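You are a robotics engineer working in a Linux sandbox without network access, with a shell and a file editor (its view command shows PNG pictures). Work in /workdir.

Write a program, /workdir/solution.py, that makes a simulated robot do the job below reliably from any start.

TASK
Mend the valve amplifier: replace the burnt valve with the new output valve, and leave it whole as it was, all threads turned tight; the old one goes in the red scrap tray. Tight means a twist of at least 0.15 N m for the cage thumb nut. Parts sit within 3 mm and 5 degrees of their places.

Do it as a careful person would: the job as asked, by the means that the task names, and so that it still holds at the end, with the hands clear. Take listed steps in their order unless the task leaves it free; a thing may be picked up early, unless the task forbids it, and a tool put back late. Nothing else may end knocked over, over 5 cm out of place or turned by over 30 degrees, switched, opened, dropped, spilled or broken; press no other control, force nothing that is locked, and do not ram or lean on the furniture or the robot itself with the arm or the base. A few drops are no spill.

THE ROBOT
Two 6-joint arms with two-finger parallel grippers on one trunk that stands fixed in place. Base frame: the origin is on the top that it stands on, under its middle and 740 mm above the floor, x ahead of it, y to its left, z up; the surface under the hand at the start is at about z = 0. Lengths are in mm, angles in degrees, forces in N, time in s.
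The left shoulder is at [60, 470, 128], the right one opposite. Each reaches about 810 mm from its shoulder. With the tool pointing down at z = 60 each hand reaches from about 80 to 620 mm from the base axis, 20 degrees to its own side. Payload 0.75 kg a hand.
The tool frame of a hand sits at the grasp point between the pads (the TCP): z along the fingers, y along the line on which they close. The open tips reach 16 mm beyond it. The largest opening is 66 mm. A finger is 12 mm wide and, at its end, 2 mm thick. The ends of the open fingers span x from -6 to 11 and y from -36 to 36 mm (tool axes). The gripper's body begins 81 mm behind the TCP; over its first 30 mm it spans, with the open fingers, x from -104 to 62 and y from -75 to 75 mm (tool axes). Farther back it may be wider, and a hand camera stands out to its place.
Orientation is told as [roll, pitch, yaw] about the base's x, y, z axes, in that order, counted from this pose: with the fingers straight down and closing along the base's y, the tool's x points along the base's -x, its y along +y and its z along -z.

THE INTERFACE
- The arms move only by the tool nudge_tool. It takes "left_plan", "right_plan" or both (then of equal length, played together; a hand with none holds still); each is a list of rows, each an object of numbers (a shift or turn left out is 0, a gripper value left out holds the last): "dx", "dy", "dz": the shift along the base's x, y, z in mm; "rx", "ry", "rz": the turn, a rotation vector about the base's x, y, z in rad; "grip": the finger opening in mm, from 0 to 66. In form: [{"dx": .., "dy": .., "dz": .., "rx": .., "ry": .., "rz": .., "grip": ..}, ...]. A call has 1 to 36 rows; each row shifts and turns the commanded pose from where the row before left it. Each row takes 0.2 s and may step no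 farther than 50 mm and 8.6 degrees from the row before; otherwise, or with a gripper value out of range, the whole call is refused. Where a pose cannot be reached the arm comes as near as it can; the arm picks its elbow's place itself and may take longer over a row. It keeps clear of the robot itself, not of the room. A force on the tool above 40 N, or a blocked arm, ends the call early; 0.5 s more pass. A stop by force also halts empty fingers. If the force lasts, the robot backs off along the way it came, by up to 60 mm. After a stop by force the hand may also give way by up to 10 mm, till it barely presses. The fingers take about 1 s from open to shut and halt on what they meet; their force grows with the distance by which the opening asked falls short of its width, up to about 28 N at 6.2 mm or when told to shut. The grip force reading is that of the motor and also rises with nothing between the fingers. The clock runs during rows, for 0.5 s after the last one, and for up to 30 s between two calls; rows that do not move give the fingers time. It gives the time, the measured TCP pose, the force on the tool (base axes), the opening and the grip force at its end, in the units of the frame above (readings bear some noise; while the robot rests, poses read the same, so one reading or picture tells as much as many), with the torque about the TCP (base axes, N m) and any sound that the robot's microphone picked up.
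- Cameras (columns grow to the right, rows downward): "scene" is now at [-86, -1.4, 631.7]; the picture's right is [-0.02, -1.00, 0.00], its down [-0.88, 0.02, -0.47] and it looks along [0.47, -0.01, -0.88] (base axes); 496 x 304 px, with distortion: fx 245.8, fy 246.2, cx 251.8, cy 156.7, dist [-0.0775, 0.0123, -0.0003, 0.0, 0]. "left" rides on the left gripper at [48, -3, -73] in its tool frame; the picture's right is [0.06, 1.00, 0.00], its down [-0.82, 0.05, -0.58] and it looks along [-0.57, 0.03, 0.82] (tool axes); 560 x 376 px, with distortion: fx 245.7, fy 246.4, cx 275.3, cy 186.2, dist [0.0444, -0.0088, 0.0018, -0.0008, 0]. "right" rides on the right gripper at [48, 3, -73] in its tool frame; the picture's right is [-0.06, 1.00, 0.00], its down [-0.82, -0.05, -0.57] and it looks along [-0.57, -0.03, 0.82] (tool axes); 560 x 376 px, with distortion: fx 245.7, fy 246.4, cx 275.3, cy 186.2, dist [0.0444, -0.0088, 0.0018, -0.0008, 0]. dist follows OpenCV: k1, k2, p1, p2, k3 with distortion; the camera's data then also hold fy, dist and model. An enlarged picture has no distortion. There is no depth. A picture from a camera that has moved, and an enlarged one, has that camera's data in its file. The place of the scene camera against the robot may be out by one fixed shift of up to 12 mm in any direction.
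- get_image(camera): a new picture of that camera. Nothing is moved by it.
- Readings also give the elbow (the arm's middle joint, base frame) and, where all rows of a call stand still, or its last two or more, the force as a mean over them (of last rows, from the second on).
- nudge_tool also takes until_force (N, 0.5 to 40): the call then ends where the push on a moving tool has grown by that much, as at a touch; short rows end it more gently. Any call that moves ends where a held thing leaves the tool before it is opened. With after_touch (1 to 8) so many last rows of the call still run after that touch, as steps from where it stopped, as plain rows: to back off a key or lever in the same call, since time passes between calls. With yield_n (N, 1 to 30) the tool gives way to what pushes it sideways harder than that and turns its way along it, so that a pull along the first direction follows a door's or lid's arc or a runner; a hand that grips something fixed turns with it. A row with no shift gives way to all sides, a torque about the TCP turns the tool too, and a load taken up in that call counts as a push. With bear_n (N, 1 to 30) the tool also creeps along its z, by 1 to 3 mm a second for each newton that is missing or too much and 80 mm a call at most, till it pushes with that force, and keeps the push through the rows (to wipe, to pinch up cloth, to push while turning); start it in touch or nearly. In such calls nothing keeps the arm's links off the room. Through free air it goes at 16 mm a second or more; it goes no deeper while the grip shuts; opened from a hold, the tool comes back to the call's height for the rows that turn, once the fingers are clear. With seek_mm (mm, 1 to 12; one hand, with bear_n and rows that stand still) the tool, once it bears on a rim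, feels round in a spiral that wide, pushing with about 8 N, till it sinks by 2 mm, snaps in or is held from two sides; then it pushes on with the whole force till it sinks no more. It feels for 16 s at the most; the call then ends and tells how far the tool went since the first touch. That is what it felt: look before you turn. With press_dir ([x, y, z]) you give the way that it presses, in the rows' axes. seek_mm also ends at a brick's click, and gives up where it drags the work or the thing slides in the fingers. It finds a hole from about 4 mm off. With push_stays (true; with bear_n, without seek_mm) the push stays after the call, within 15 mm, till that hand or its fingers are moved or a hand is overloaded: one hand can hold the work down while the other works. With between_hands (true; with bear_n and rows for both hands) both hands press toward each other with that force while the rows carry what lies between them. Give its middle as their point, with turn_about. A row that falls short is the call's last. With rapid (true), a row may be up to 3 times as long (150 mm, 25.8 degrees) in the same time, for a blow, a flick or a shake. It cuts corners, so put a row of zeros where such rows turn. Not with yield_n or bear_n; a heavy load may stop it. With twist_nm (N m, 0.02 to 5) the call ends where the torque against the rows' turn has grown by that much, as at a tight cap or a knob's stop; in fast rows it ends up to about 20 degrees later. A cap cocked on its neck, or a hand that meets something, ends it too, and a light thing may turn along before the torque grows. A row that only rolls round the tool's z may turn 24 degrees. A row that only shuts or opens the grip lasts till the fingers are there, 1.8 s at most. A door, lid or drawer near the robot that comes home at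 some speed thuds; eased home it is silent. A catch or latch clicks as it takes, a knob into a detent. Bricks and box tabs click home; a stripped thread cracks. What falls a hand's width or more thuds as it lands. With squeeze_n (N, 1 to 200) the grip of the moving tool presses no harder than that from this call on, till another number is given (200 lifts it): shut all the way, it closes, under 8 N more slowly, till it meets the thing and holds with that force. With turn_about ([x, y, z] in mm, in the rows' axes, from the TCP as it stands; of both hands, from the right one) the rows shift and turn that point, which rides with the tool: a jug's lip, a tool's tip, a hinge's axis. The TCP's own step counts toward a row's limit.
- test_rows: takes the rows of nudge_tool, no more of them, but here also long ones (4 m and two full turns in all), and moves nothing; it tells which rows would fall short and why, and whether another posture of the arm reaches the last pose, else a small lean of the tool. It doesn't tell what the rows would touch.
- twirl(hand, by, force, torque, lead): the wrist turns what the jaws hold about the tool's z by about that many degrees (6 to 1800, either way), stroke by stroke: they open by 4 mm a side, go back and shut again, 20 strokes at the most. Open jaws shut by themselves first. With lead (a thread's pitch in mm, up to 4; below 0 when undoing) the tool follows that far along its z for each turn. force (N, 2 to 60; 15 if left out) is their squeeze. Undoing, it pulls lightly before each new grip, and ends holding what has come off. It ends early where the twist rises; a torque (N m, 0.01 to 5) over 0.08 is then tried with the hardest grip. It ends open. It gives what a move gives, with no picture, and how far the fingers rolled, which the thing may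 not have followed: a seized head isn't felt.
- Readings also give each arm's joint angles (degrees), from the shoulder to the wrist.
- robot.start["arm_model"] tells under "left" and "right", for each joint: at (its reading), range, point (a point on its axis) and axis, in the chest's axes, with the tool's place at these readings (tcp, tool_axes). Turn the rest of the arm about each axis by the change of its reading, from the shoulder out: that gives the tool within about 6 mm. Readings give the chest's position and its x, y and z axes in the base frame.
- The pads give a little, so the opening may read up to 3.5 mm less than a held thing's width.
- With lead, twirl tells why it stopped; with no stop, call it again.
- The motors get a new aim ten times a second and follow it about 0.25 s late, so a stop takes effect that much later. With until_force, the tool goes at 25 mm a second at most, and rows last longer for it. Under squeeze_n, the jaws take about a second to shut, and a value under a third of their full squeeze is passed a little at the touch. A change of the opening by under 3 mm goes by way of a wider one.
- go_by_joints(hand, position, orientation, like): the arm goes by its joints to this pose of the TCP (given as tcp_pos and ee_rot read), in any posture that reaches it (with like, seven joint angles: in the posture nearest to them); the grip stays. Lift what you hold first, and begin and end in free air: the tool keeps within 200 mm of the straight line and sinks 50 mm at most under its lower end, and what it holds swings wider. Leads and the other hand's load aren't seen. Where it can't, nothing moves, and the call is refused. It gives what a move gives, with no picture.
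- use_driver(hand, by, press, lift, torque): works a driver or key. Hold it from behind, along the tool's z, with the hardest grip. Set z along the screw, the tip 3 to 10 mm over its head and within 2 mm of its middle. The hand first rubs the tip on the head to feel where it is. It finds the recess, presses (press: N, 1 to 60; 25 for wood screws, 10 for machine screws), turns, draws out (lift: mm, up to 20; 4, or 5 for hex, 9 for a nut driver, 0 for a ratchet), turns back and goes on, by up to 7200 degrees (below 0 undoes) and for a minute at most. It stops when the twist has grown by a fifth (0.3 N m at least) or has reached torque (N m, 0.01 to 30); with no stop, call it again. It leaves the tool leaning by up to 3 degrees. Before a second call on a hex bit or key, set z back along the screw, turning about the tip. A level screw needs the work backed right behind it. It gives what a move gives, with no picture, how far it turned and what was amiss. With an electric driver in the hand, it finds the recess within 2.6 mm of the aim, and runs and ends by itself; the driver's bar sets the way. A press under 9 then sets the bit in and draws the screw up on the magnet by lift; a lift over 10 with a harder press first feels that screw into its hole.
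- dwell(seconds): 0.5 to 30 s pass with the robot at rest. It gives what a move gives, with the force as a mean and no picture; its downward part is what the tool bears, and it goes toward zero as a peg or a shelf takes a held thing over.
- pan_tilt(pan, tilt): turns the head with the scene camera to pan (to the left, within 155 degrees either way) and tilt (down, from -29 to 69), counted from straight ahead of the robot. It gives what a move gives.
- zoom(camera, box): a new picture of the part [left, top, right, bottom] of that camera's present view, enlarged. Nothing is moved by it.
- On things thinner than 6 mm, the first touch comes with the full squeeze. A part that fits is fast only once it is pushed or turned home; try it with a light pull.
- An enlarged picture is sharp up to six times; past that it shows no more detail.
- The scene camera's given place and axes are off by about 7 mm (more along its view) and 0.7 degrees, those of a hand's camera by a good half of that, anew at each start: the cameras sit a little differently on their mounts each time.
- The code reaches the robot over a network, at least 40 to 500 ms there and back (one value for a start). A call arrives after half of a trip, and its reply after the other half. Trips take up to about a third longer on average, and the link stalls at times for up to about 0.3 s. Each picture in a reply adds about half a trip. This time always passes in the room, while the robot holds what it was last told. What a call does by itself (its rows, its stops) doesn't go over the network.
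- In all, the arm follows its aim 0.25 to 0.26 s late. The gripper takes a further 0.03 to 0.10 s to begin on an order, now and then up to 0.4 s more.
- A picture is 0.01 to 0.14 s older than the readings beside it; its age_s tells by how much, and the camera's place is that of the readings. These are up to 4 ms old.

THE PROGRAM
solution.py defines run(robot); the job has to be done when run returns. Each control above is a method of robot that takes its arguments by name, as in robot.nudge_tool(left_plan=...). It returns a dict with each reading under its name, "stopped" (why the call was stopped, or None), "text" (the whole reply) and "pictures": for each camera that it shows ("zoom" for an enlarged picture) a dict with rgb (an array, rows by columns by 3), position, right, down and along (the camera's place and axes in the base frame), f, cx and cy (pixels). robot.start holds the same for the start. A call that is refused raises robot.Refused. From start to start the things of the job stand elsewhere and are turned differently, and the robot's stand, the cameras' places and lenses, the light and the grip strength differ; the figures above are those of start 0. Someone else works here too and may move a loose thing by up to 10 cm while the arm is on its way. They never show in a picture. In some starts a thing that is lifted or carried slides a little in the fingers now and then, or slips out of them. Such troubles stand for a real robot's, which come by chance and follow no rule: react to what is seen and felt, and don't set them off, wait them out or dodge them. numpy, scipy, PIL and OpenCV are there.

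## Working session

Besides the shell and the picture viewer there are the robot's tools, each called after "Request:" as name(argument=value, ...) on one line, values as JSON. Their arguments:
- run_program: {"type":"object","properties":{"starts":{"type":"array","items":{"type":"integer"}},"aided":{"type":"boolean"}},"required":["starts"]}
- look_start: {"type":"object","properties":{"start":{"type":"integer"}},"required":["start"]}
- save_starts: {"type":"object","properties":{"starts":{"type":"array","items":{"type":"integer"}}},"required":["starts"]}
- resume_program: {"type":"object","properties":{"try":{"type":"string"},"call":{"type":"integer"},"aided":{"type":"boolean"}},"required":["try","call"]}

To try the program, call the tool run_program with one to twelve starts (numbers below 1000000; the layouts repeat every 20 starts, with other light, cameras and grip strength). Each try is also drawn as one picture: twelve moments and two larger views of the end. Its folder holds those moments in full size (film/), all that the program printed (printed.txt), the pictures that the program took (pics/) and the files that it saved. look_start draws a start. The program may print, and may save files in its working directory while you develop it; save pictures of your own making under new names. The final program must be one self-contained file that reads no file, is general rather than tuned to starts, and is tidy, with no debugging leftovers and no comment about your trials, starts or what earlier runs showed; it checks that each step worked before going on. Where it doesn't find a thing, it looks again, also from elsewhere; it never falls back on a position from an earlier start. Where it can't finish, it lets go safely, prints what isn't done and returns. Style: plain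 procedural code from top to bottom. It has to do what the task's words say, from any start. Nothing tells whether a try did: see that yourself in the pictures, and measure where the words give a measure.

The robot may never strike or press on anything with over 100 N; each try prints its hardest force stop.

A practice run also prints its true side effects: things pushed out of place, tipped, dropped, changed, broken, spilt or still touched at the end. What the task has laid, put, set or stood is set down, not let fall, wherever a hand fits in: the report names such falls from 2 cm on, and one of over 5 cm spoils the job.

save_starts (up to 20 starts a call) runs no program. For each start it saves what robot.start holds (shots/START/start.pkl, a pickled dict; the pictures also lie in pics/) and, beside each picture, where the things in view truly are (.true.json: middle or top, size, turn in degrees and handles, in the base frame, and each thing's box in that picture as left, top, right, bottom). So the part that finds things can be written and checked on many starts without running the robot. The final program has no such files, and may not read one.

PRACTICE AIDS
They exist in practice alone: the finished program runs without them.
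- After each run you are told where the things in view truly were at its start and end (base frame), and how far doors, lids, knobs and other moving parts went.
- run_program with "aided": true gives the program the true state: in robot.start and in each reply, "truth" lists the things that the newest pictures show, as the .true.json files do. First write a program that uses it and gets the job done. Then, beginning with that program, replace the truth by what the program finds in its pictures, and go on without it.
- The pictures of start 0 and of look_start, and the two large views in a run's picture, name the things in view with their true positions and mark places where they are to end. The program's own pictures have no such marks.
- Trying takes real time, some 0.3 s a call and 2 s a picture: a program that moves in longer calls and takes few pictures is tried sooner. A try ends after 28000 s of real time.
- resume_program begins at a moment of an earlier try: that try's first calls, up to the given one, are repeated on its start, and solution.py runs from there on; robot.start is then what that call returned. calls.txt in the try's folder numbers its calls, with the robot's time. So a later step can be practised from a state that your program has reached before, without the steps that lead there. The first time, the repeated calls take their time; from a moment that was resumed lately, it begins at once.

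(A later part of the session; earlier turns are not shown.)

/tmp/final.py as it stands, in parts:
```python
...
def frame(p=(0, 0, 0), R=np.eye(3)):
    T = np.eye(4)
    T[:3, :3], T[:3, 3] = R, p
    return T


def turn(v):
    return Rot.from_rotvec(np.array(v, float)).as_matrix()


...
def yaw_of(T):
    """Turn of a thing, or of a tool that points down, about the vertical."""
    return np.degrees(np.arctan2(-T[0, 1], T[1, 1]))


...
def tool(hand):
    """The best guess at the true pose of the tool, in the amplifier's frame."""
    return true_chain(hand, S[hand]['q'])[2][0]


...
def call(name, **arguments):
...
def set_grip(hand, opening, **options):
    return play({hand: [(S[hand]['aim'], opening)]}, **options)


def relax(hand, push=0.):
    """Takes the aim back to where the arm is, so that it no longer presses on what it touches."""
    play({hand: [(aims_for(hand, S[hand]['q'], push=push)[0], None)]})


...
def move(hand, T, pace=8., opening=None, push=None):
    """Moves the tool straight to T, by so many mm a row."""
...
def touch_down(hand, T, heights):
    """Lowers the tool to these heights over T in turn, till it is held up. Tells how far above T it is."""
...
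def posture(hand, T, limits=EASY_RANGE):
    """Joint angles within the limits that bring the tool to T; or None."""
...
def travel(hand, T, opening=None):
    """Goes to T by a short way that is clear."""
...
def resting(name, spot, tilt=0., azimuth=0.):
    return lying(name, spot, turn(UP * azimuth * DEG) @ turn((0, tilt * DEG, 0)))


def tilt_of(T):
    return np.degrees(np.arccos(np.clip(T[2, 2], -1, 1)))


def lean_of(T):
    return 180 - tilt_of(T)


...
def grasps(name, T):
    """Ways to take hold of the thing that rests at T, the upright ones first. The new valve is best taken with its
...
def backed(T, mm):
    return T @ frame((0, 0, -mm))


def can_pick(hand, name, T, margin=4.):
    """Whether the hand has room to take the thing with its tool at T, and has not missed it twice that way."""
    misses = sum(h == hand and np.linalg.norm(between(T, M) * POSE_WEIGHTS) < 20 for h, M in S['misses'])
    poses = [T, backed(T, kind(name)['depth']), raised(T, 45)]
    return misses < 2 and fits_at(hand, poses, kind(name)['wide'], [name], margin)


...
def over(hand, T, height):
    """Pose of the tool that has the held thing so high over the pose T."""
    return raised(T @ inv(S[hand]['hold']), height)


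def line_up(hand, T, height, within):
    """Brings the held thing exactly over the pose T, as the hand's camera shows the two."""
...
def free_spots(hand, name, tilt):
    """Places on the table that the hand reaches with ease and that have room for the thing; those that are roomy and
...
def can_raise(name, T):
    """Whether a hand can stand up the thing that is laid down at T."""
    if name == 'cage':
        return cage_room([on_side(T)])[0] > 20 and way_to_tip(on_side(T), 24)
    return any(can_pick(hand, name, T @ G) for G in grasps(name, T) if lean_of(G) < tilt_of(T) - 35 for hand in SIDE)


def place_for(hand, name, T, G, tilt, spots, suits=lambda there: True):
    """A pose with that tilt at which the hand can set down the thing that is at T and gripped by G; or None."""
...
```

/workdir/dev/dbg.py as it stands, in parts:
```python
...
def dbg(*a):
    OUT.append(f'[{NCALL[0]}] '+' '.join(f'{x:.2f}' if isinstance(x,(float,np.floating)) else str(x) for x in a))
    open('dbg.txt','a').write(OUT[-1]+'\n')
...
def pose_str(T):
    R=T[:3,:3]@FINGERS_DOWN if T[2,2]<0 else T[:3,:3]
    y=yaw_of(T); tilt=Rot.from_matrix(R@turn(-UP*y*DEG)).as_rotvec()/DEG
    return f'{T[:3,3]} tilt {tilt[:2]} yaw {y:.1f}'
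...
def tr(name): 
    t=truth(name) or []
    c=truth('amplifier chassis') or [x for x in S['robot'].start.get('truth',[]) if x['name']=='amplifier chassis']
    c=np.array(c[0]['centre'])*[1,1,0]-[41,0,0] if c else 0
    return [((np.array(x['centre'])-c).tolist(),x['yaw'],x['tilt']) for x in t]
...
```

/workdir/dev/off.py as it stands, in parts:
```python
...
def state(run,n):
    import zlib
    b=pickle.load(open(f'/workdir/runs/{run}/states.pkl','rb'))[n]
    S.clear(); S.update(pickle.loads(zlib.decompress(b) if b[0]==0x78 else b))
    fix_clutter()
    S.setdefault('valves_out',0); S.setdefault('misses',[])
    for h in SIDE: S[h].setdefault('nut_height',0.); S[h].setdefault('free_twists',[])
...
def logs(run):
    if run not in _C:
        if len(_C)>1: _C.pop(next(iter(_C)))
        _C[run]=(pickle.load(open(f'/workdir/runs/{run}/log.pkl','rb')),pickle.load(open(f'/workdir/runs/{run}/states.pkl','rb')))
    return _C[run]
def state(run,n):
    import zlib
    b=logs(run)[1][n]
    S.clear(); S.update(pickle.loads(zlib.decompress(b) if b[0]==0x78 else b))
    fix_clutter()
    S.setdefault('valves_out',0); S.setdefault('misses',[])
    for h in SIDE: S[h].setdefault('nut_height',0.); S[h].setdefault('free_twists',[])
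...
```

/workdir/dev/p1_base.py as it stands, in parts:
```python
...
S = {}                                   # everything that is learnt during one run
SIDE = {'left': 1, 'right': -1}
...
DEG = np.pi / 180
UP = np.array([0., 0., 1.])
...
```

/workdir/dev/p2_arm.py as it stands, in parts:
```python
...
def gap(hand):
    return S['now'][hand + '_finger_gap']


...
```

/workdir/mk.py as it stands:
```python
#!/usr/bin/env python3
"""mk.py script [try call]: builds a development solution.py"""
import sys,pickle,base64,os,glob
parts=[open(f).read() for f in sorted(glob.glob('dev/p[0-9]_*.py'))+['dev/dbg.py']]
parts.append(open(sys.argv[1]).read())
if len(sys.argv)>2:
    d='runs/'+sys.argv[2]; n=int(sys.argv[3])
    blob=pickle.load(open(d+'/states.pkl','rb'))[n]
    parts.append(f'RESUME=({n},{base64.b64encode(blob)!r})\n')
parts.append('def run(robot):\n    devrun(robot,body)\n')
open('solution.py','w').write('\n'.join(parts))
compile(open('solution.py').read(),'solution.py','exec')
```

```bash
cd /workdir && awk -F'[][]' '$2>=190 && $2<=224' runs/033_start318/dbg.txt | grep -v "survey\|tray at\|nut at\|cage at\|burnt valve at" | cut -c1-170 | sed -n 3,24p; cat dev/dbg.py
```

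```text
[190] travel left 0 [[-198.0, 23.0, 73.0]] ends [153.4   19.15] 14
[192] bearing left score 0.52 n 161 x [-2.26  0.93 -1.52] [-0.16  0.4   0.09]
[192] sight new valve score 0.49 n 243 x [ 6.96 -3.63 -1.35] [ 0.15  0.24 -0.34]
[193] settled left 1 0.59 [ 0.48 -0.16  1.19  0.13 -0.02 -0.08]
[194] bearing left score 0.51 n 143 x [-0.07  0.25 -0.57] [ 0.06 -0.06  0.01]
[194] sight new valve score 0.49 n 221 x [-3.33  1.46  2.07] [0.16 0.28 0.04]
[197] settled left 3 0.41 [ 0.03  0.4   0.27  0.02 -0.11 -0.05]
[198] settled left 0 1.10 [-0.66  0.73 -0.63  0.2  -0.23 -0.35]
[199] shut left t 483.10 [-156.29   -0.91   23.55] tilt [-19.66 -34.03] yaw -29.6 F [1.2, 5.7, 2.3] T [0.0, 0.08, 0.01] gap 27.20 gf 32.90 q6 119.80
[200] pull left t 484.70 [-154.46   -4.29   32.32] tilt [-20.86 -34.8 ] yaw -30.6 F [0.6, -1.0, -5.1] T [-0.01, 0.15, 0.01] gap 27.20 gf 33.60 q6 119.00
[202] hold new valve score 0.51 n 158 x [ 0.48  0.04 -0.6 ] [-0.35 -0.16 -0.45]
[202] travel left 4 [[-137.0, 84.0, 88.0], [-127.0, 36.0, 88.0]] ends [ 7.6  19.99] 14
[205] bearing left score 0.71 n 117 x [-0.52  0.48  0.05] [ 0.07  0.12 -0.11]
[205] hold new valve score 0.56 n 158 x [ 0.43 -0.01 -0.49] [-0.1  -0.04 -0.12]
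[205] settled left 0 1.40 [-0.52 -0.52 -6.39  0.16 -0.17 -0.31]
[207] touched left -5 [-0.55  0.79 -1.45  0.29  0.59  0.42] [-2.2, 3.0, 12.6]
[210] travel left 8 [[-160.0, 105.0, 140.0], [4.0, 249.0, 260.0]] ends [ 11.36 150.01] 14
[218] new valve at [-119.1    34.94    0.  ] score 0.62 n 237 x [ 1.07 -0.31 -0.12] [ 0.18 -0.12  0.  ]
[220] stripe 25 0.99 50.79 145
[220] travel left 0 [[-103.0, 26.0, 124.0]] ends [151.    36.58] 14
[222] bearing left score 0.89 n 53 x [-0.03 -0.32 -0.1 ] [-0.08 -0.12  0.11]
[222] sight new valve score 0.56 n 224 x [ 0.77 -0.52  0.2 ] [-0.05  0.53  0.  ]

# ---- development helpers
import pickle, os
np.set_printoptions(precision=2,suppress=True,linewidth=220)
POSES={}; LOG=[]; OUT=[]; NCALL=[0]
def dbg(*a):
    OUT.append(f'[{NCALL[0]}] '+' '.join(f'{x:.2f}' if isinstance(x,(float,np.floating)) else str(x) for x in a))
    open('dbg.txt','a').write(OUT[-1]+'\n')
def overlay(view,T,shape,s=1):
    o=cv2.resize(np.ascontiguousarray(view['rgb'][:,:,::-1]),None,fx=s,fy=s,interpolation=cv2.INTER_CUBIC)
    hid=cv2.resize(view['hidden'].astype(np.uint8),None,fx=s,fy=s,interpolation=cv2.INTER_NEAREST)
    o[cv2.morphologyEx(hid,cv2.MORPH_GRADIENT,np.ones((2,2)))>0]=(255,0,255)
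    if shape:
        E=shape(put(inv(T),view['T'][:3,3])); uv=project(view,put(T,E[:,:3]))
        for u in uv[in_sight(view,uv)]:
            x,y=((u+.5)*s).astype(int); o[max(y-1,0):y+1,max(x-1,0):x+1]=(0,255,0)
    return o
def dbg_fit(tag,views,shape,f):
    dbg(tag,'score',f['score'],'n',f['count'],'x',f['x'][:3],f['x'][3:]/DEG)
    for i,v in enumerate(views): cv2.imwrite(f"f{NCALL[0]:04d}_{'_'.join(tag.split(' at ')[0].split())}{i}.jpg",overlay(v,f['T'],shape))
def extra(r):
    return ' / '.join(l for l in r['text'].split('\n') if not l.startswith(('left_','right_','chest','head pan','time:','taken')) and 'joints allow' not in l and 'stops so far' not in l and 'f, cx and cy' not in l)
_call=call
def call(name,**a):
    keep_state(); r=_call(name,**a); NCALL[0]+=1
    LOG.append((name,a,r))
    if r['pictures']: POSES[NCALL[0]]={h:tool(h) for h in SIDE}
    e=extra(r)
    if e or r['stopped']: dbg('   >>',name,e,'| STOPPED',r['stopped'])
    return r
def pose_str(T):
    R=T[:3,:3]@FINGERS_DOWN if T[2,2]<0 else T[:3,:3]
    y=yaw_of(T); tilt=Rot.from_matrix(R@turn(-UP*y*DEG)).as_rotvec()/DEG
    return f'{T[:3,3]} tilt {tilt[:2]} yaw {y:.1f}'
def show(h,tag=''):
    r=S['now']; dbg(tag,h,'t',r['time'],pose_str(tool(h)),'F',r[h+'_force'],'T',r[h+'_ft_torque'],'gap',gap(h),'gf',r[h+'_grip_force'],'q6',r[h+'_joint angles'][6])
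def truth(name):
    for n,a,r in LOG[::-1]+[(0,0,S['robot'].start)]:
        t=[x for x in r.get('truth',[]) if x['name']==name and 'centre' in x]
        if t: return t
STATES={}
def keep_state():
    import zlib
    d={k:(v if k!='now' else {a:b for a,b in v.items() if a not in('pictures','truth')}) for k,v in S.items() if k!='robot'}
    if d['clutter'] is not None: d['clutter']=np.clip(d['clutter'],0,255).astype(np.uint8)
    STATES[NCALL[0]]=zlib.compress(pickle.dumps(d),1)
def restore(robot,n,blob):
    import base64
    import zlib; blob=base64.b64decode(blob)
    S.clear(); S.update(pickle.loads(zlib.decompress(blob) if blob[0]==0x78 else blob)); fix_clutter(); S['robot']=robot; NCALL[0]=n
    S.setdefault('valves_out',0); S.setdefault('misses',[])
    for h in SIDE: S[h].setdefault('nut_height',0.); S[h].setdefault('free_twists',[])
def dump():
    keep_state(); pickle.dump(STATES,open('states.pkl','wb'))
    pickle.dump(LOG,open('log.pkl','wb')); pickle.dump(POSES,open('poses.pkl','wb'))
def tr(name): 
    t=truth(name) or []
    c=truth('amplifier chassis') or [x for x in S['robot'].start.get('truth',[]) if x['name']=='amplifier chassis']
    c=np.array(c[0]['centre'])*[1,1,0]-[41,0,0] if c else 0
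    return [((np.array(x['centre'])-c).tolist(),x['yaw'],x['tilt']) for x in t]
def dbg_map(m): cv2.imwrite(f'map{NCALL[0]:04d}.jpg',np.clip(m[::-1,::-1]*3+60*(m[::-1,::-1]>0),0,255).astype(np.uint8))
RESUME=None
def devrun(robot,body):
    if RESUME: restore(robot,*RESUME)
    else: begin(robot)
    try: body()
    except Missed as e: dbg('MISSED',e); print('MISSED',e)
    finally: dump()

def fix_clutter():
    c=S['clutter']
    if c is None: return
    c=np.array(c)*1.
    if c.ndim==2:
        c=np.vstack([c,np.zeros((15,c.shape[1]))]); t=np.maximum(np.maximum(190-TABLE[...,0],np.abs(TABLE[...,1])-280),0); c=np.array([c,t])
    S['clutter']=c
```

```bash
cd /workdir && cat dev/off.py && cat > /tmp/a1.py <<'E'
exec(open('/workdir/dev/off.py').read())
for n in (100,188,205,227,243,262,278,338,408,709,740,762,854):
    state('043_start518',n); print(n,'L sag',S['left']['sag']/DEG,'R sag',S['right']['sag']/DEG,'Lerr',S['left']['errors'][:6]/DEG)
E
python3 /tmp/a1.py; grep ">>" runs/043_start518/dbg.txt | cut -c1-330 | head -20
```

```text
# offline helpers
import pickle,json,glob,sys,time
for f in sorted(glob.glob('/workdir/dev/p[0-9]_*.py')): exec(open(f).read())
np.set_printoptions(precision=2,suppress=True,linewidth=220)
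def dbg(*a): print(*[f'{x:.2f}' if isinstance(x,(float,np.floating)) else x for x in a])
def dbg_fit(tag,views,shape,f): dbg(tag,'score',f['score'],'n',f['count'],'x',f['x'][:3],f['x'][3:]/DEG)
def loadv(f):
    f=f[:-4] if f.endswith('.png') else f
    p=json.load(open(f+'.json')); p['rgb']=cv2.imread(f+'.png')[:,:,::-1].copy(); return make_view(p)
def overlay(view,T,shape,s=1):
    o=cv2.resize(np.ascontiguousarray(view['rgb'][:,:,::-1]),None,fx=s,fy=s,interpolation=cv2.INTER_CUBIC)
    if shape:
        E=shape(put(inv(T),view['T'][:3,3])); uv=project(view,put(T,E[:,:3]))
        for u in uv[in_sight(view,uv)]:
            x,y=((u+.5)*s).astype(int); o[max(y-1,0):y+1,max(x-1,0):x+1]=(0,255,0)
    return o
def tile(ims,cols,out='/tmp/m.png'):
    h=max(i.shape[0] for i in ims); w=max(i.shape[1] for i in ims); rows=-(-len(ims)//cols)
    o=np.zeros((rows*h,cols*w,3),np.uint8)
    for k,i in enumerate(ims): o[k//cols*h:k//cols*h+i.shape[0],k%cols*w:k%cols*w+i.shape[1]]=i if i.ndim==3 else i[...,None]
    cv2.imwrite(out,o)
def dbg_map(m): pass
def show(*a): pass

def state(run,n):
    import zlib
    b=pickle.load(open(f'/workdir/runs/{run}/states.pkl','rb'))[n]
    S.clear(); S.update(pickle.loads(zlib.decompress(b) if b[0]==0x78 else b))
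    fix_clutter()
    S.setdefault('valves_out',0); S.setdefault('misses',[])
    for h in SIDE: S[h].setdefault('nut_height',0.); S[h].setdefault('free_twists',[])
def pose_str(T):
    R=T[:3,:3]@FINGERS_DOWN if T[2,2]<0 else T[:3,:3]
    y=yaw_of(T); tilt=Rot.from_matrix(R@turn(-UP*y*DEG)).as_rotvec()/DEG
    return f'{T[:3,3]} tilt {tilt[:2]} yaw {y:.1f}'
def tr(n): return ''
_C={}
def logs(run):
    if run not in _C:
        if len(_C)>1: _C.pop(next(iter(_C)))
        _C[run]=(pickle.load(open(f'/workdir/runs/{run}/log.pkl','rb')),pickle.load(open(f'/workdir/runs/{run}/states.pkl','rb')))
    return _C[run]
def state(run,n):
    import zlib
    b=logs(run)[1][n]
    S.clear(); S.update(pickle.loads(zlib.decompress(b) if b[0]==0x78 else b))
    fix_clutter()
    S.setdefault('valves_out',0); S.setdefault('misses',[])
    for h in SIDE: S[h].setdefault('nut_height',0.); S[h].setdefault('free_twists',[])
class Replay:
    class Refused(Exception): pass
    def __init__(s,r): s.r=r
    def get_image(s,**k): return s.r
def hand_view(run,n):
    """state before call n, and look() of that call"""
    name,a,r=logs(run)[0][n-1]; state(run,n-1); S['robot']=Replay(r); return a['camera'],look(a['camera'])
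def lines(run,pat):
    import re
    return [(int(l[1:l.index(']')]),l.strip()) for l in open(f'/workdir/runs/{run}/dbg.txt') if l[0]=='[' and re.search(pat,l)]
def zoom_view(run,n):
    """the zoom of call n, placed in the amp frame with the state after it"""
    name,a,r=logs(run)[0][n-1]; state(run,n); v=make_view(r['pictures']['zoom']); c=a['camera']
    if c=='scene': return placed(v,S['scene_fix'])
    return dict(v,T=tool(c)@S[c]['mount'])
def true_at(run,n,name):
    L=logs(run)[0]
    for _,_,r in L[:n][::-1]:
        t=[x for x in r.get('truth',[]) if x['name']==name and 'centre' in x]
        if t: break
    for _,_,r in L[:n][::-1]:
        c=[x for x in r.get('truth',[]) if x['name']=='amplifier chassis']
        if c: break
    c=np.array(c[0]['centre'])*[1,1,0]-[41,0,0]
    return [((np.array(x['centre'])-c).tolist(),x['yaw'],x['tilt']) for x in t]

def fix_clutter():
    c=S['clutter']
    if c is None: return
    c=np.array(c)*1.
    if c.ndim==2:
        c=np.vstack([c,np.zeros((15,c.shape[1]))]); t=np.maximum(np.maximum(190-TABLE[...,0],np.abs(TABLE[...,1])-280),0); c=np.array([c,t])
    S['clutter']=c
100 L sag [-0.16  0.36 -0.12 -0.    0.06  0.03] R sag [-0.01 -0.02  0.15  0.01  0.05  0.06] Lerr [-0.36  0.09 -0.16  2.39  0.42  1.14]
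188 L sag [-0.24  0.24 -0.02  0.01 -0.03 -0.05] R sag [ 0.15 -0.13  0.18 -0.01  0.06  0.21] Lerr [-0.31  0.08 -0.06  2.4   0.46  1.21]
205 L sag [-0.18  0.01  0.2   0.01 -0.09 -0.02] R sag [ 0.15 -0.13  0.18 -0.01  0.06  0.21] Lerr [-0.29  0.35 -0.37  2.23  0.42  1.28]
227 L sag [-0.13 -0.29  0.02  0.01 -0.08 -0.04] R sag [ 0.15 -0.13  0.18 -0.01  0.06  0.21] Lerr [-0.29  0.35 -0.37  2.23  0.42  1.28]
243 L sag [-0.07 -0.29 -0.28 -0.08  0.06  0.07] R sag [ 0.15 -0.13  0.18 -0.01  0.06  0.21] Lerr [-0.29  0.35 -0.37  2.23  0.42  1.28]
262 L sag [-0.33 -0.77 -1.15  0.05  0.27  0.3 ] R sag [ 0.15 -0.13  0.18 -0.01  0.06  0.21] Lerr [-0.29  0.35 -0.37  2.23  0.42  1.28]
278 L sag [-0.25 -0.43 -1.43 -0.05  0.26  0.46] R sag [ 0.15 -0.13  0.18 -0.01  0.06  0.21] Lerr [-0.29  0.35 -0.37  2.23  0.42  1.28]
338 L sag [-2.01 -0.8  -2.5   1.89  0.05 -1.28] R sag [ 0.15 -0.13  0.18 -0.01  0.06  0.21] Lerr [-0.27  0.39 -0.42  2.24  0.49  1.32]
408 L sag [-0.62 -0.47 -1.2  -0.14 -0.16 -0.52] R sag [ 0.15 -0.13  0.18 -0.01  0.06  0.21] Lerr [-0.27  0.39 -0.42  2.24  0.49  1.32]
709 L sag [-0.89 -1.11 -0.1   0.14 -1.05 -0.65] R sag [ 0.15 -0.13  0.18 -0.01  0.06  0.21] Lerr [-0.27  0.39 -0.42  2.24  0.49  1.32]
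740 L sag [-0.89 -1.11 -0.1   0.14 -1.05 -0.65] R sag [ 0.17 -0.29  0.   -0.02  0.06  0.26] Lerr [-0.27  0.39 -0.42  2.24  0.49  1.32]
762 L sag [-0.05  2.14 -2.05 -0.85 -0.07  0.48] R sag [ 0.17 -0.29  0.   -0.02  0.06  0.26] Lerr [-0.27  0.39 -0.42  2.24  0.49  1.32]
854 L sag [-0.47 -0.99  0.35  0.66 -0.08 -0.6 ] R sag [ 0.17 -0.29  0.   -0.02  0.06  0.26] Lerr [-0.24  0.31 -0.33  2.24  0.46  1.36]
[127]    >> nudge_tool heard: pop | STOPPED None
[228]    >> nudge_tool left hand out of reach, approached as far as the arm can: row 6 (row 6: the arm would meet the robot's body; short by 6.0 mm and 0.0 degrees) | STOPPED None
[263]    >> nudge_tool left hand out of reach, approached as far as the arm can: row 7 (row 7: the arm would meet the robot's body; short by 3.0 mm and 0.0 degrees) | STOPPED None
[723]    >> nudge_tool stopped in row 12 (right hand): the held thing left the tool; the commanded pose is now the measured one | STOPPED stopped in row 12 (right hand): the held thing left the tool; the commanded pose is now the measured one
```

```bash
cd /workdir && cat > dev/h8.py <<'E'
def peek(tag):
    call('get_image',camera='scene'); h='left'
    dbg(tag,'tool',pose_str(tool(h)),'valve est',pose_str(tool(h)@S[h]['hold']),'F',S['now'][h+'_force'],'gap',gap(h),[t for t in tr('output valve') if t[0][0]<-50])
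def body():
    hand='left'; T=frame((-120,36,0))
    T=T@frame(R=turn(UP*DEG*(0-yaw_of(over(hand,T,0)))))
    dbg(pose_str(over(hand,T,0)))
    travel(hand, over(hand, T, 20)); peek('over')
    line_up(hand, T, 12, 2); peek('lined')
    for z in (-2,-5,-8):
        r=touch_down(hand, over(hand, T, 0), (z,)); peek('touch')
        if r-z>5: break
    relax(hand,2); peek('relaxed')
    name,S[hand]['held'],here=S[hand]['held'],None,tool(hand)
    set_grip(hand,42); peek('open')
    call('dwell',seconds=2); peek('wait')
    move(hand, backed(here, 41), 7); peek('backed')
E
./mk.py dev/h8.py 043_start518 198
```

```text
(no output)
```

Request:
resume_program(try="043_start518", call=198, aided=true)

```text
start 518: the program ran to its end; ended at 534 s after 21 calls; force stops 0; side effects: none; picture: runs/044_start518/film.png
truly, at the start (base frame, mm): valve cage middle [252.0, 100.0, 104.0], turned -90.0 degrees; output valve middle [252.0, 154.0, 100.0], turned -90.0 degrees; output valve middle [106.0, -61.0, 15.0], turned -172.0 degrees; rectifier valve middle [252.0, 46.0, 100.0], turned -90.0 degrees; cage thumb nut middle [252.0, 222.0, 68.0], turned -90.0 degrees; cage thumb nut middle [252.0, -22.0, 68.0], turned -90.0 degrees; burnt valve middle [252.0, 100.0, 100.0], turned -90.0 degrees; red scrap tray top [345.0, -175.0, 4.0], turned -90.0 degrees; amplifier chassis middle [293.0, 100.0, 62.0], turned -90.0 degrees; leaflet middle [540.0, 152.0, 133.0], turned -81.0 degrees; valve holder middle [143.0, -224.0, 10.0], turned 10.0 degrees; scrap tray middle [345.0, -175.0, 17.0], turned -90.0 degrees
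truly, at the end (base frame, mm): valve cage middle [341.0, 440.0, 48.0], turned -90.0 degrees; output valve middle [252.0, 154.0, 100.0], turned -90.0 degrees; output valve middle [70.0, 80.0, 16.0], turned -108.0 degrees; rectifier valve middle [252.0, 46.0, 100.0], turned -90.0 degrees; cage thumb nut middle [276.0, 312.0, 10.0], turned -13.0 degrees; cage thumb nut middle [228.0, -104.0, 10.0], turned -4.0 degrees; burnt valve middle [344.0, -171.0, 20.0], turned 168.0 degrees; red scrap tray top [345.0, -175.0, 4.0], turned -90.0 degrees; amplifier chassis middle [293.0, 100.0, 62.0], turned -90.0 degrees; valve holder middle [143.0, -224.0, 10.0], turned 10.0 degrees; scrap tray middle [345.0, -175.0, 17.0], turned -90.0 degrees; leaflet middle [540.0, 152.0, 133.0], turned -81.0 degrees
```

```bash
cd /workdir && cat runs/044_start518/dbg.txt | cut -c1-300
```

```text
[198] [-127.26   36.     56.96] tilt [  0.17 -61.9 ] yaw -0.0
[198] travel left 9 [[-162.0, 5.0, 112.0], [-127.0, 36.0, 77.0]] ends [ 5.8 20. ] 14
[200] over tool [-126.57   38.95   75.87] tilt [  1.21 -61.72] yaw 0.2 valve est [-119.48   39.88   18.9 ] tilt [0.91 0.18] yaw 0.6 F [-0.7, -1.0, 2.8] gap 27.40 [([-118.0, 40.0, 62.0], 124.0, 1)]
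[201] bearing left score 0.69 n 138 x [ 3.97 -0.03  0.14] [-0.01  0.05  0.32]
[201] hold new valve score 0.57 n 267 x [-0.34  0.03  0.29] [0.  1.3 0. ]
[203] settled left 2 1.13 [ 0.11 -0.89  0.24 -0.24 -0.    0.02]
[204] bearing left score 0.67 n 118 x [ 0.82 -0.17 -0.02] [ 0.02  0.05 -0.08]
[204] hold new valve score 0.54 n 265 x [ 0.06 -0.02 -0.07] [-0.04 -0.41  0.08]
[204] settled left 0 1.71 [ 0.56 -1.35  0.41 -0.36  0.53 -0.04]
[205] lined tool [-128.22   37.35   68.29] tilt [  0.46 -63.32] yaw 0.0 valve est [-120.03   37.71   11.66] tilt [ 0.36 -0.53] yaw 0.5 F [-1.1, -3.3, 1.0] gap 27.40 [([-116.0, 38.0, 55.0], 124.0, 1)]
[206] touched left -2 [ 0.14 -0.36  0.4  -0.4   0.53  0.23] [-2.6, 0.0, 7.8]
[207] touch tool [-127.8    36.36   56.31] tilt [  0.2  -63.32] yaw -0.2 valve est [-119.61   36.72   -0.32] tilt [ 0.4  -0.53] yaw 0.2 F [-2.6, 0.0, 7.8] gap 27.40 [([-115.0, 37.0, 43.0], 124.0, 1)]
[208] touched left -5 [-0.05 -0.36  0.5  -0.14  0.52  0.06] [-1.8, 3.7, 12.3]
[209] touch tool [-127.61   36.36   56.21] tilt [  0.15 -63.31] yaw -0.1 valve est [-119.43   36.49   -0.43] tilt [ 0.14 -0.52] yaw 0.4 F [-1.8, 3.7, 12.3] gap 27.40 [([-115.0, 37.0, 43.0], 124.0, 1)]
[210] touched left -8 [-0.    0.12  0.6  -0.16  0.92  0.17] [-0.8, 6.8, 14.3]
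[211] touch tool [-127.66   35.89   56.11] tilt [  0.05 -63.72] yaw -0.2 valve est [-119.08   36.02   -0.47] tilt [ 0.16 -0.93] yaw 0.3 F [-0.8, 6.8, 14.3] gap 27.40 [([-115.0, 36.0, 43.0], 124.0, 1)]
[213] relaxed tool [-127.55   35.79   56.3 ] tilt [  0.01 -63.81] yaw -0.2 valve est [-118.87   35.88   -0.26] tilt [ 0.11 -1.03] yaw 0.3 F [0.2, -4.2, 3.3] gap 27.40 [([-115.0, 37.0, 43.0], 124.0, 1)]
[215] open tool [-129.19   38.83   53.17] tilt [  1.23 -62.72] yaw 0.7 valve est [-121.59   39.37   -3.54] tilt [0.46 0.06] yaw 1.1 F [-1.1, -0.4, 0.7] gap 41.80 [([-115.0, 44.0, 43.0], 124.0, 10)]
[217] wait tool [-129.19   38.94   53.08] tilt [  1.26 -62.72] yaw 0.7 valve est [-121.59   39.52   -3.64] tilt [0.5  0.06] yaw 1.1 F [-0.8, -0.5, -0.1] gap 41.80 [([-115.0, 45.0, 43.0], 125.0, 10)]
[219] backed tool [-164.2    38.24   71.83] tilt [  0.57 -63.55] yaw -0.0 valve est [-155.78   38.78   15.23] tilt [ 0.56 -0.77] yaw 0.4 F [0.9, 1.0, -5.4] gap 41.80 [([-182.0, -19.0, 16.0], -108.0, 92)]
```

```bash
cd /workdir && cat > /tmp/a2.py <<'E'
exec(open('/workdir/dev/off.py').read())
state('043_start518',377); name='new valve'
T=S['at'][name]; print(pose_str(T), 'misses',[(h,pose_str(M)) for h,M in S['misses']])
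P=resting(name,np.array([-152,36,0]),92,-30)
for TT in (T,):
  for G in grasps(name,TT):
    for hand in SIDE:
        if lean_of(G)<tilt_of(TT)-35 and can_pick(hand,name,TT@G):
            pl=place_for(hand,name,TT,G,0,free_spots(hand,name,0)[:25])
            print(hand,round(lean_of(G)),pose_str(TT@G),pl is not None and pose_str(pl))
print(can_raise(name,T))
T2=frame((-189.22,57.49,17.64),turn(UP*-30*DEG)@turn((0,92*DEG,0)))
for G in grasps(name,T2):
    for hand in SIDE:
        if lean_of(G)<tilt_of(T2)-35 and can_pick(hand,name,T2@G):
            pl=place_for(hand,name,T2,G,0,free_spots(hand,name,0)[:25])
            print('plan',hand,round(lean_of(G)),pose_str(T2@G),pl is not None and pose_str(pl), posture(hand,T2@G)/DEG)
E
python3 /tmp/a2.py
```

```text
[-186.96   55.63   17.55] tilt [-43.35 -76.54] yaw -29.5 misses [('left', '[-180.5   -56.1    23.66] tilt [15.45 25.72] yaw 149.0'), ('left', '[-178.23  -53.11   23.29] tilt [17.34 36.05] yaw 154.3'), ('left', '[-130.88   23.85   23.2 ] tilt [ 0. -0.] yaw 150.5')]
False
plan left 57 [-151.69   35.82   23.66] tilt [17.5  30.31] yaw 150.0 False [  71.05   25.14  103.06   19.5    79.96 -150.08]
plan right 57 [-151.69   35.82   23.66] tilt [17.5  30.31] yaw 150.0 False [ 75.56  53.67  48.8   35.75  70.83 -84.84]
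```

```bash
cd /workdir && cat dev/mock.py; cat /tmp/t4.py; ls /tmp/t*.py; cat dev/ed.py
```

```text
# planning test with ideal arms and ideal eyes
exec(open('/workdir/dev/off.py').read())
VERB=[1]
def dbg(*a):
    if VERB[0] and isinstance(a[0],str) and a[0] not in('settled','touched','survey') and (VERB[0]>1 or a[0]!='travel'): print(*[f'{x:.2f}' if isinstance(x,(float,np.floating)) else x for x in a])
class R0:
    class Refused(Exception): pass
def near_thing(hand):
    for n,T in S['at'].items():
        if n!='tray' and min(np.linalg.norm(put(T,(kind(n)['grip']-d)*UP)-put(tool(hand),kind(n)['pad'])) for d in (0,13,26,81))<9: return n
def setgap(hand,o):
    if o is None: return
    n=S[hand]['held'] or near_thing(hand)
    S['now'][hand+'_finger_gap']=kind(n)['width'] if o==0 and n else o
def play(plans,**k):
    for h,p in plans.items():
        rows_of(h,p)
        for a,o in p: setgap(h,o)
        S['now'][h+'_ft_torque']=[0,0,.4 if S[h]['nut_height']<0.2 else .1]
def follow(hand,Q,opening=None,push=None):
    S[hand]['q']=Q[-1]; S[hand]['aim']=Q[-1]; setgap(hand,opening)
    if push and push<0:
        if S[hand]['held'] and not (S[hand]['held'].endswith('nut') and tool(hand)[2,3]>60) or not S[hand]['held']:
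            S[hand]['q']=solve(hand,raised(tool(hand),3),Q[-1])
        else: S[hand]['q']=solve(hand,raised(tool(hand),-3),Q[-1])
def call(name,**a):
    if name=='go_by_joints': S[a['hand']]['q']=np.array(a['like'])[JOINTS]*DEG
def look(hand): return dict(T=np.eye(4))
def scene_view(): return dict(T=inv(S['amp'])@frame((-86,0,630)))
def enlarged(v,*a): return v
def take_bearing(*a,**k): return True
def sight(*a): return True
def check_hold(*a): return True
def calibrate_camera(h): return True
def find_amp(): pass
def map_table(v): pass
def search(v,name,hand=None): S['lost'].discard(name); return name in S['at']
def find_stripe(v,T): return T
def touch_down(hand,T,hs): move(hand,T); return 0
def fresh():
    state('018_start7',19); S['robot']=R0
def search(v,name,hand=None):
    S['lost'].discard(name)
    if name in S['at'] and is_round(name):
        T=S['at'][name]; t=tilt_of(T); best=min(kind(name)['tilts'],key=lambda a:abs(a-t))
        if abs(best-t)>3:
            ax=np.cross(UP,T[:3,2]); ax/=np.linalg.norm(ax); m=put(T,middle_of(name))
            T=shifted(T,np.r_[0,0,0,ax*(best-t)*DEG],m); T[2,3]-=put(T,kind(name)['hull'])[:,2].min(); S['at'][name]=T
    return name in S['at']
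def check_stripe(h): pass
_src=open('/workdir/dev/p4_see.py').read()
exec(_src[_src.index('def map_table'):_src.index('def clutter_distance')].replace('def map_table','def real_map'))
def from_run(run,n=None):
    L=logs(run)[0]
    n=n or [k for k,l in lines(run,'STEP undoing')][0]
    m=[i+1 for i,(nm,a,r) in enumerate(L[:n]) if nm=='get_image' and a['camera']=='scene'][-1]
    state(run,n); S['robot']=R0
    real_map(placed(make_view(L[m-1][2]['pictures']['scene']),S['scene_fix']))
exec(open('/workdir/dev/mock.py').read())
VERB[0]=0
rng=np.random.default_rng(int(sys.argv[1]))
def lyingR(c,R): return lying('cage',c,R)
ok=0;N=0
for r in ('037_start402','037_start404','037_start417','037_start409','037_start415'):
  n=lines(r,'STEP taking the cage')[0][0]
  for k in range(6):
    state(r,n); S['robot']=R0
    for h in SIDE: stand_by(h)
    while 1:
        kind_=rng.choice(['side','side','prop','top'])
        yaw=rng.choice([rng.uniform(-25,25),rng.uniform(-90,90)])
        a={'side':(0,rng.choice([90,-90])),'prop':(rng.uniform(-14,-8),rng.choice([110,-110])),'top':(0,180)}[kind_]
        R=Rot.from_euler('ZXY',[yaw,*a],degrees=True).as_matrix(); c=np.array([rng.uniform(-120,120),rng.uniform(150,380),0]); T=lyingR(c,R)
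        rm=cage_room([T])[0]
        if rm>-1 and (kind_!='prop' or rm<5 and room(put(T,KINDS['cage']['hull']),[(np.eye(4),AMP_BOXES[0],0)]).min()<5): break
    S['at']['cage']=T; t=time.time(); log=[]
    def dbg(*a):
        if a[0] in('drag','rearrange','tip'): log.append(a)
    try:
        for i in range(4):
            T=S['at']['cage']; log.clear(); S['lost'].discard('cage')
            if tilt_of(T)<10: break
            right_cage(); T=S['at']['cage']
            if not log: S['at']['cage']=T@frame((27,0,-27),turn((0,-90*DEG,0))); print('tip',end=' ')
            elif log[0][0]=='drag': S['at']['cage']=shifted(resting('cage',put(T,middle_of('cage'))*[1,1,0],90,yaw_of(T)),log[0][3],put(T,middle_of('cage'))); print('drag',log[0][1],log[0][3][[0,1,5]],end=' ')
            else: print('lean',round(tilt_of(T)),T[:2,3].round(),end=' '); S['at']['cage']=on_side(T) if tilt_of(T)>20 else T
            for h in SIDE: stand_by(h)
        S['lost'].discard('cage'); h=take_cage(lambda hand,G: lean_of(G)<40); res='OK'; ok+=1
    except Missed as e: res=str(e)
    N+=1; print('|',r[-3:],kind_,c.round(),round(yaw),a[1],res,round(time.time()-t))
print(ok,N)
/tmp/t.py
/tmp/t1.py
/tmp/t2.py
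/tmp/t3.py
/tmp/t4.py
/tmp/t5.py
/tmp/t6.py
/tmp/t7.py
import re
def sub(f,a,b):
    f=glob.glob(f'/workdir/dev/p{f}_*.py')[0]
    s=open(f).read(); assert s.count(a)==1,(f,a,s.count(a)); open(f,'w').write(s.replace(a,b))
def subdef(name,new):
    for f in glob.glob('/workdir/dev/p[0-9]_*.py'):
        s=open(f).read(); m=re.search(r'^def '+name+r'\(.*?(?=^def |^# |^[A-Z_][A-Z_, ]* = |\Z)',s,re.S|re.M)
        if m:
            open(f,'w').write((s[:m.start()]+(new.strip('\n')+'\n\n\n' if new else '')+s[m.end():]).rstrip('\n')+'\n'); return
    assert 0,name
import glob
```

```bash
cd /workdir && cat > /tmp/a3.py <<'E'
exec(open('/workdir/dev/off.py').read())
for run,n in (('043_start518',723),('043_start501',295),('043_start518',228)):
    L=logs(run)[0]
    for k in range(n-2,n+3):
        nm,a,r=L[k-1]; print(run,k,nm,[x for x in a if 'plan' in x],r.get('left_tcp_pos'),r.get('left_ee_rot'),r.get('right_tcp_pos'),r.get('right_ee_rot'))
print(logs('043_start518')[0][227][2]['text'])
E
python3 /tmp/a3.py
```

```text
043_start518 721 nudge_tool ['right_plan'] [273.9, 338.1, 263.3] [2.1, -3.6, -61.4] [118.2, 110.8, 36.1] [0.5, -29.4, 121.2]
043_start518 722 get_image [] None None None None
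043_start518 723 nudge_tool ['right_plan'] [274.1, 337.9, 263.6] [2.0, -3.6, -61.4] [138.6, 0.1, 99.2] [7.7, 1.5, 128.6]
043_start518 724 nudge_tool ['left_plan'] [272.9, 343.0, 264.7] [1.6, -6.8, -61.7] [138.7, 0.2, 98.7] [7.7, 1.4, 128.6]
043_start518 725 nudge_tool ['right_plan'] [272.6, 342.9, 264.5] [1.5, -6.8, -61.7] [138.8, 0.2, 97.8] [7.7, 1.4, 128.6]
043_start501 293 nudge_tool ['right_plan'] [270.7, 327.3, 265.0] [-1.3, -2.7, -60.3] [254.2, -68.5, 95.1] [-0.6, 1.0, 67.9]
043_start501 294 nudge_tool ['right_plan'] [270.6, 327.3, 265.0] [-1.3, -2.8, -60.3] [249.4, -63.1, 101.3] [-0.4, 0.5, 68.7]
043_start501 295 nudge_tool ['left_plan'] [270.6, 327.3, 265.0] [-1.3, -2.8, -60.3] [247.7, -61.5, 102.0] [-0.3, 0.4, 69.0]
043_start501 296 nudge_tool ['left_plan'] [270.6, 327.3, 265.0] [-1.3, -2.8, -60.3] [247.8, -61.6, 101.9] [-0.3, 0.4, 69.0]
043_start501 297 nudge_tool ['right_plan'] [270.6, 327.3, 265.1] [-1.3, -2.8, -60.3] [246.5, -63.0, 99.7] [-0.1, 1.1, 69.2]
043_start518 226 get_image [] None None None None
043_start518 227 nudge_tool ['left_plan'] [89.5, 39.2, 48.9] [-0.5, -27.6, 152.0] [275.6, -353.5, 262.8] [-0.2, -0.5, 59.9]
043_start518 228 nudge_tool ['left_plan'] [76.0, 45.6, 24.2] [-0.2, -27.5, 151.7] [275.6, -353.5, 262.8] [-0.2, -0.5, 59.9]
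043_start518 229 nudge_tool ['left_plan'] [75.8, 45.7, 24.0] [-0.2, -27.5, 151.7] [275.6, -353.5, 262.8] [-0.2, -0.5, 59.9]
043_start518 230 nudge_tool ['left_plan'] [88.4, 41.4, 46.7] [-1.2, -28.0, 152.1] [275.6, -353.5, 262.8] [-0.2, -0.5, 59.9]
time: 576.3
left_tcp_pos: [76.0, 45.6, 24.2]
left_ee_rot: [-0.2, -27.5, 151.7]
left_force: [1.3, -0.9, 3.2]
left_ft_torque: [0.1, -0.02, 0.02]
left_finger_gap: 42.3
left_grip_force: 0.0
left_joint angles: [78.3, 33.5, 0.0, 85.1, 20.8, 80.6, -137.0]
left_elbow: [102.1, 259.4, 344.9]
left hand out of reach, approached as far as the arm can: row 6 (row 6: the arm would meet the robot's body; short by 6.0 mm and 0.0 degrees)
right_tcp_pos: [275.6, -353.5, 262.8]
right_ee_rot: [-0.2, -0.5, 59.9]
right_force: [0.0, -0.3, 0.7]
right_ft_torque: [-0.03, -0.03, -0.01]
right_finger_gap: 42.4
right_grip_force: 0.1
right_joint angles: [28.2, -21.5, 0.0, 105.1, 0.1, 96.0, -31.7]
right_elbow: [12.1, -494.8, 432.3]
left joints allow a turn about the tool's z of: [0.0, -120.0]
chest position: [0.1, 0.0, 127.9]
chest axes: [[1.0, 0.0, 0.0], [0.0, 1.0, 0.0], [0.0, 0.0, 1.0]]
head pan, tilt: [0.1, 62.1]
```

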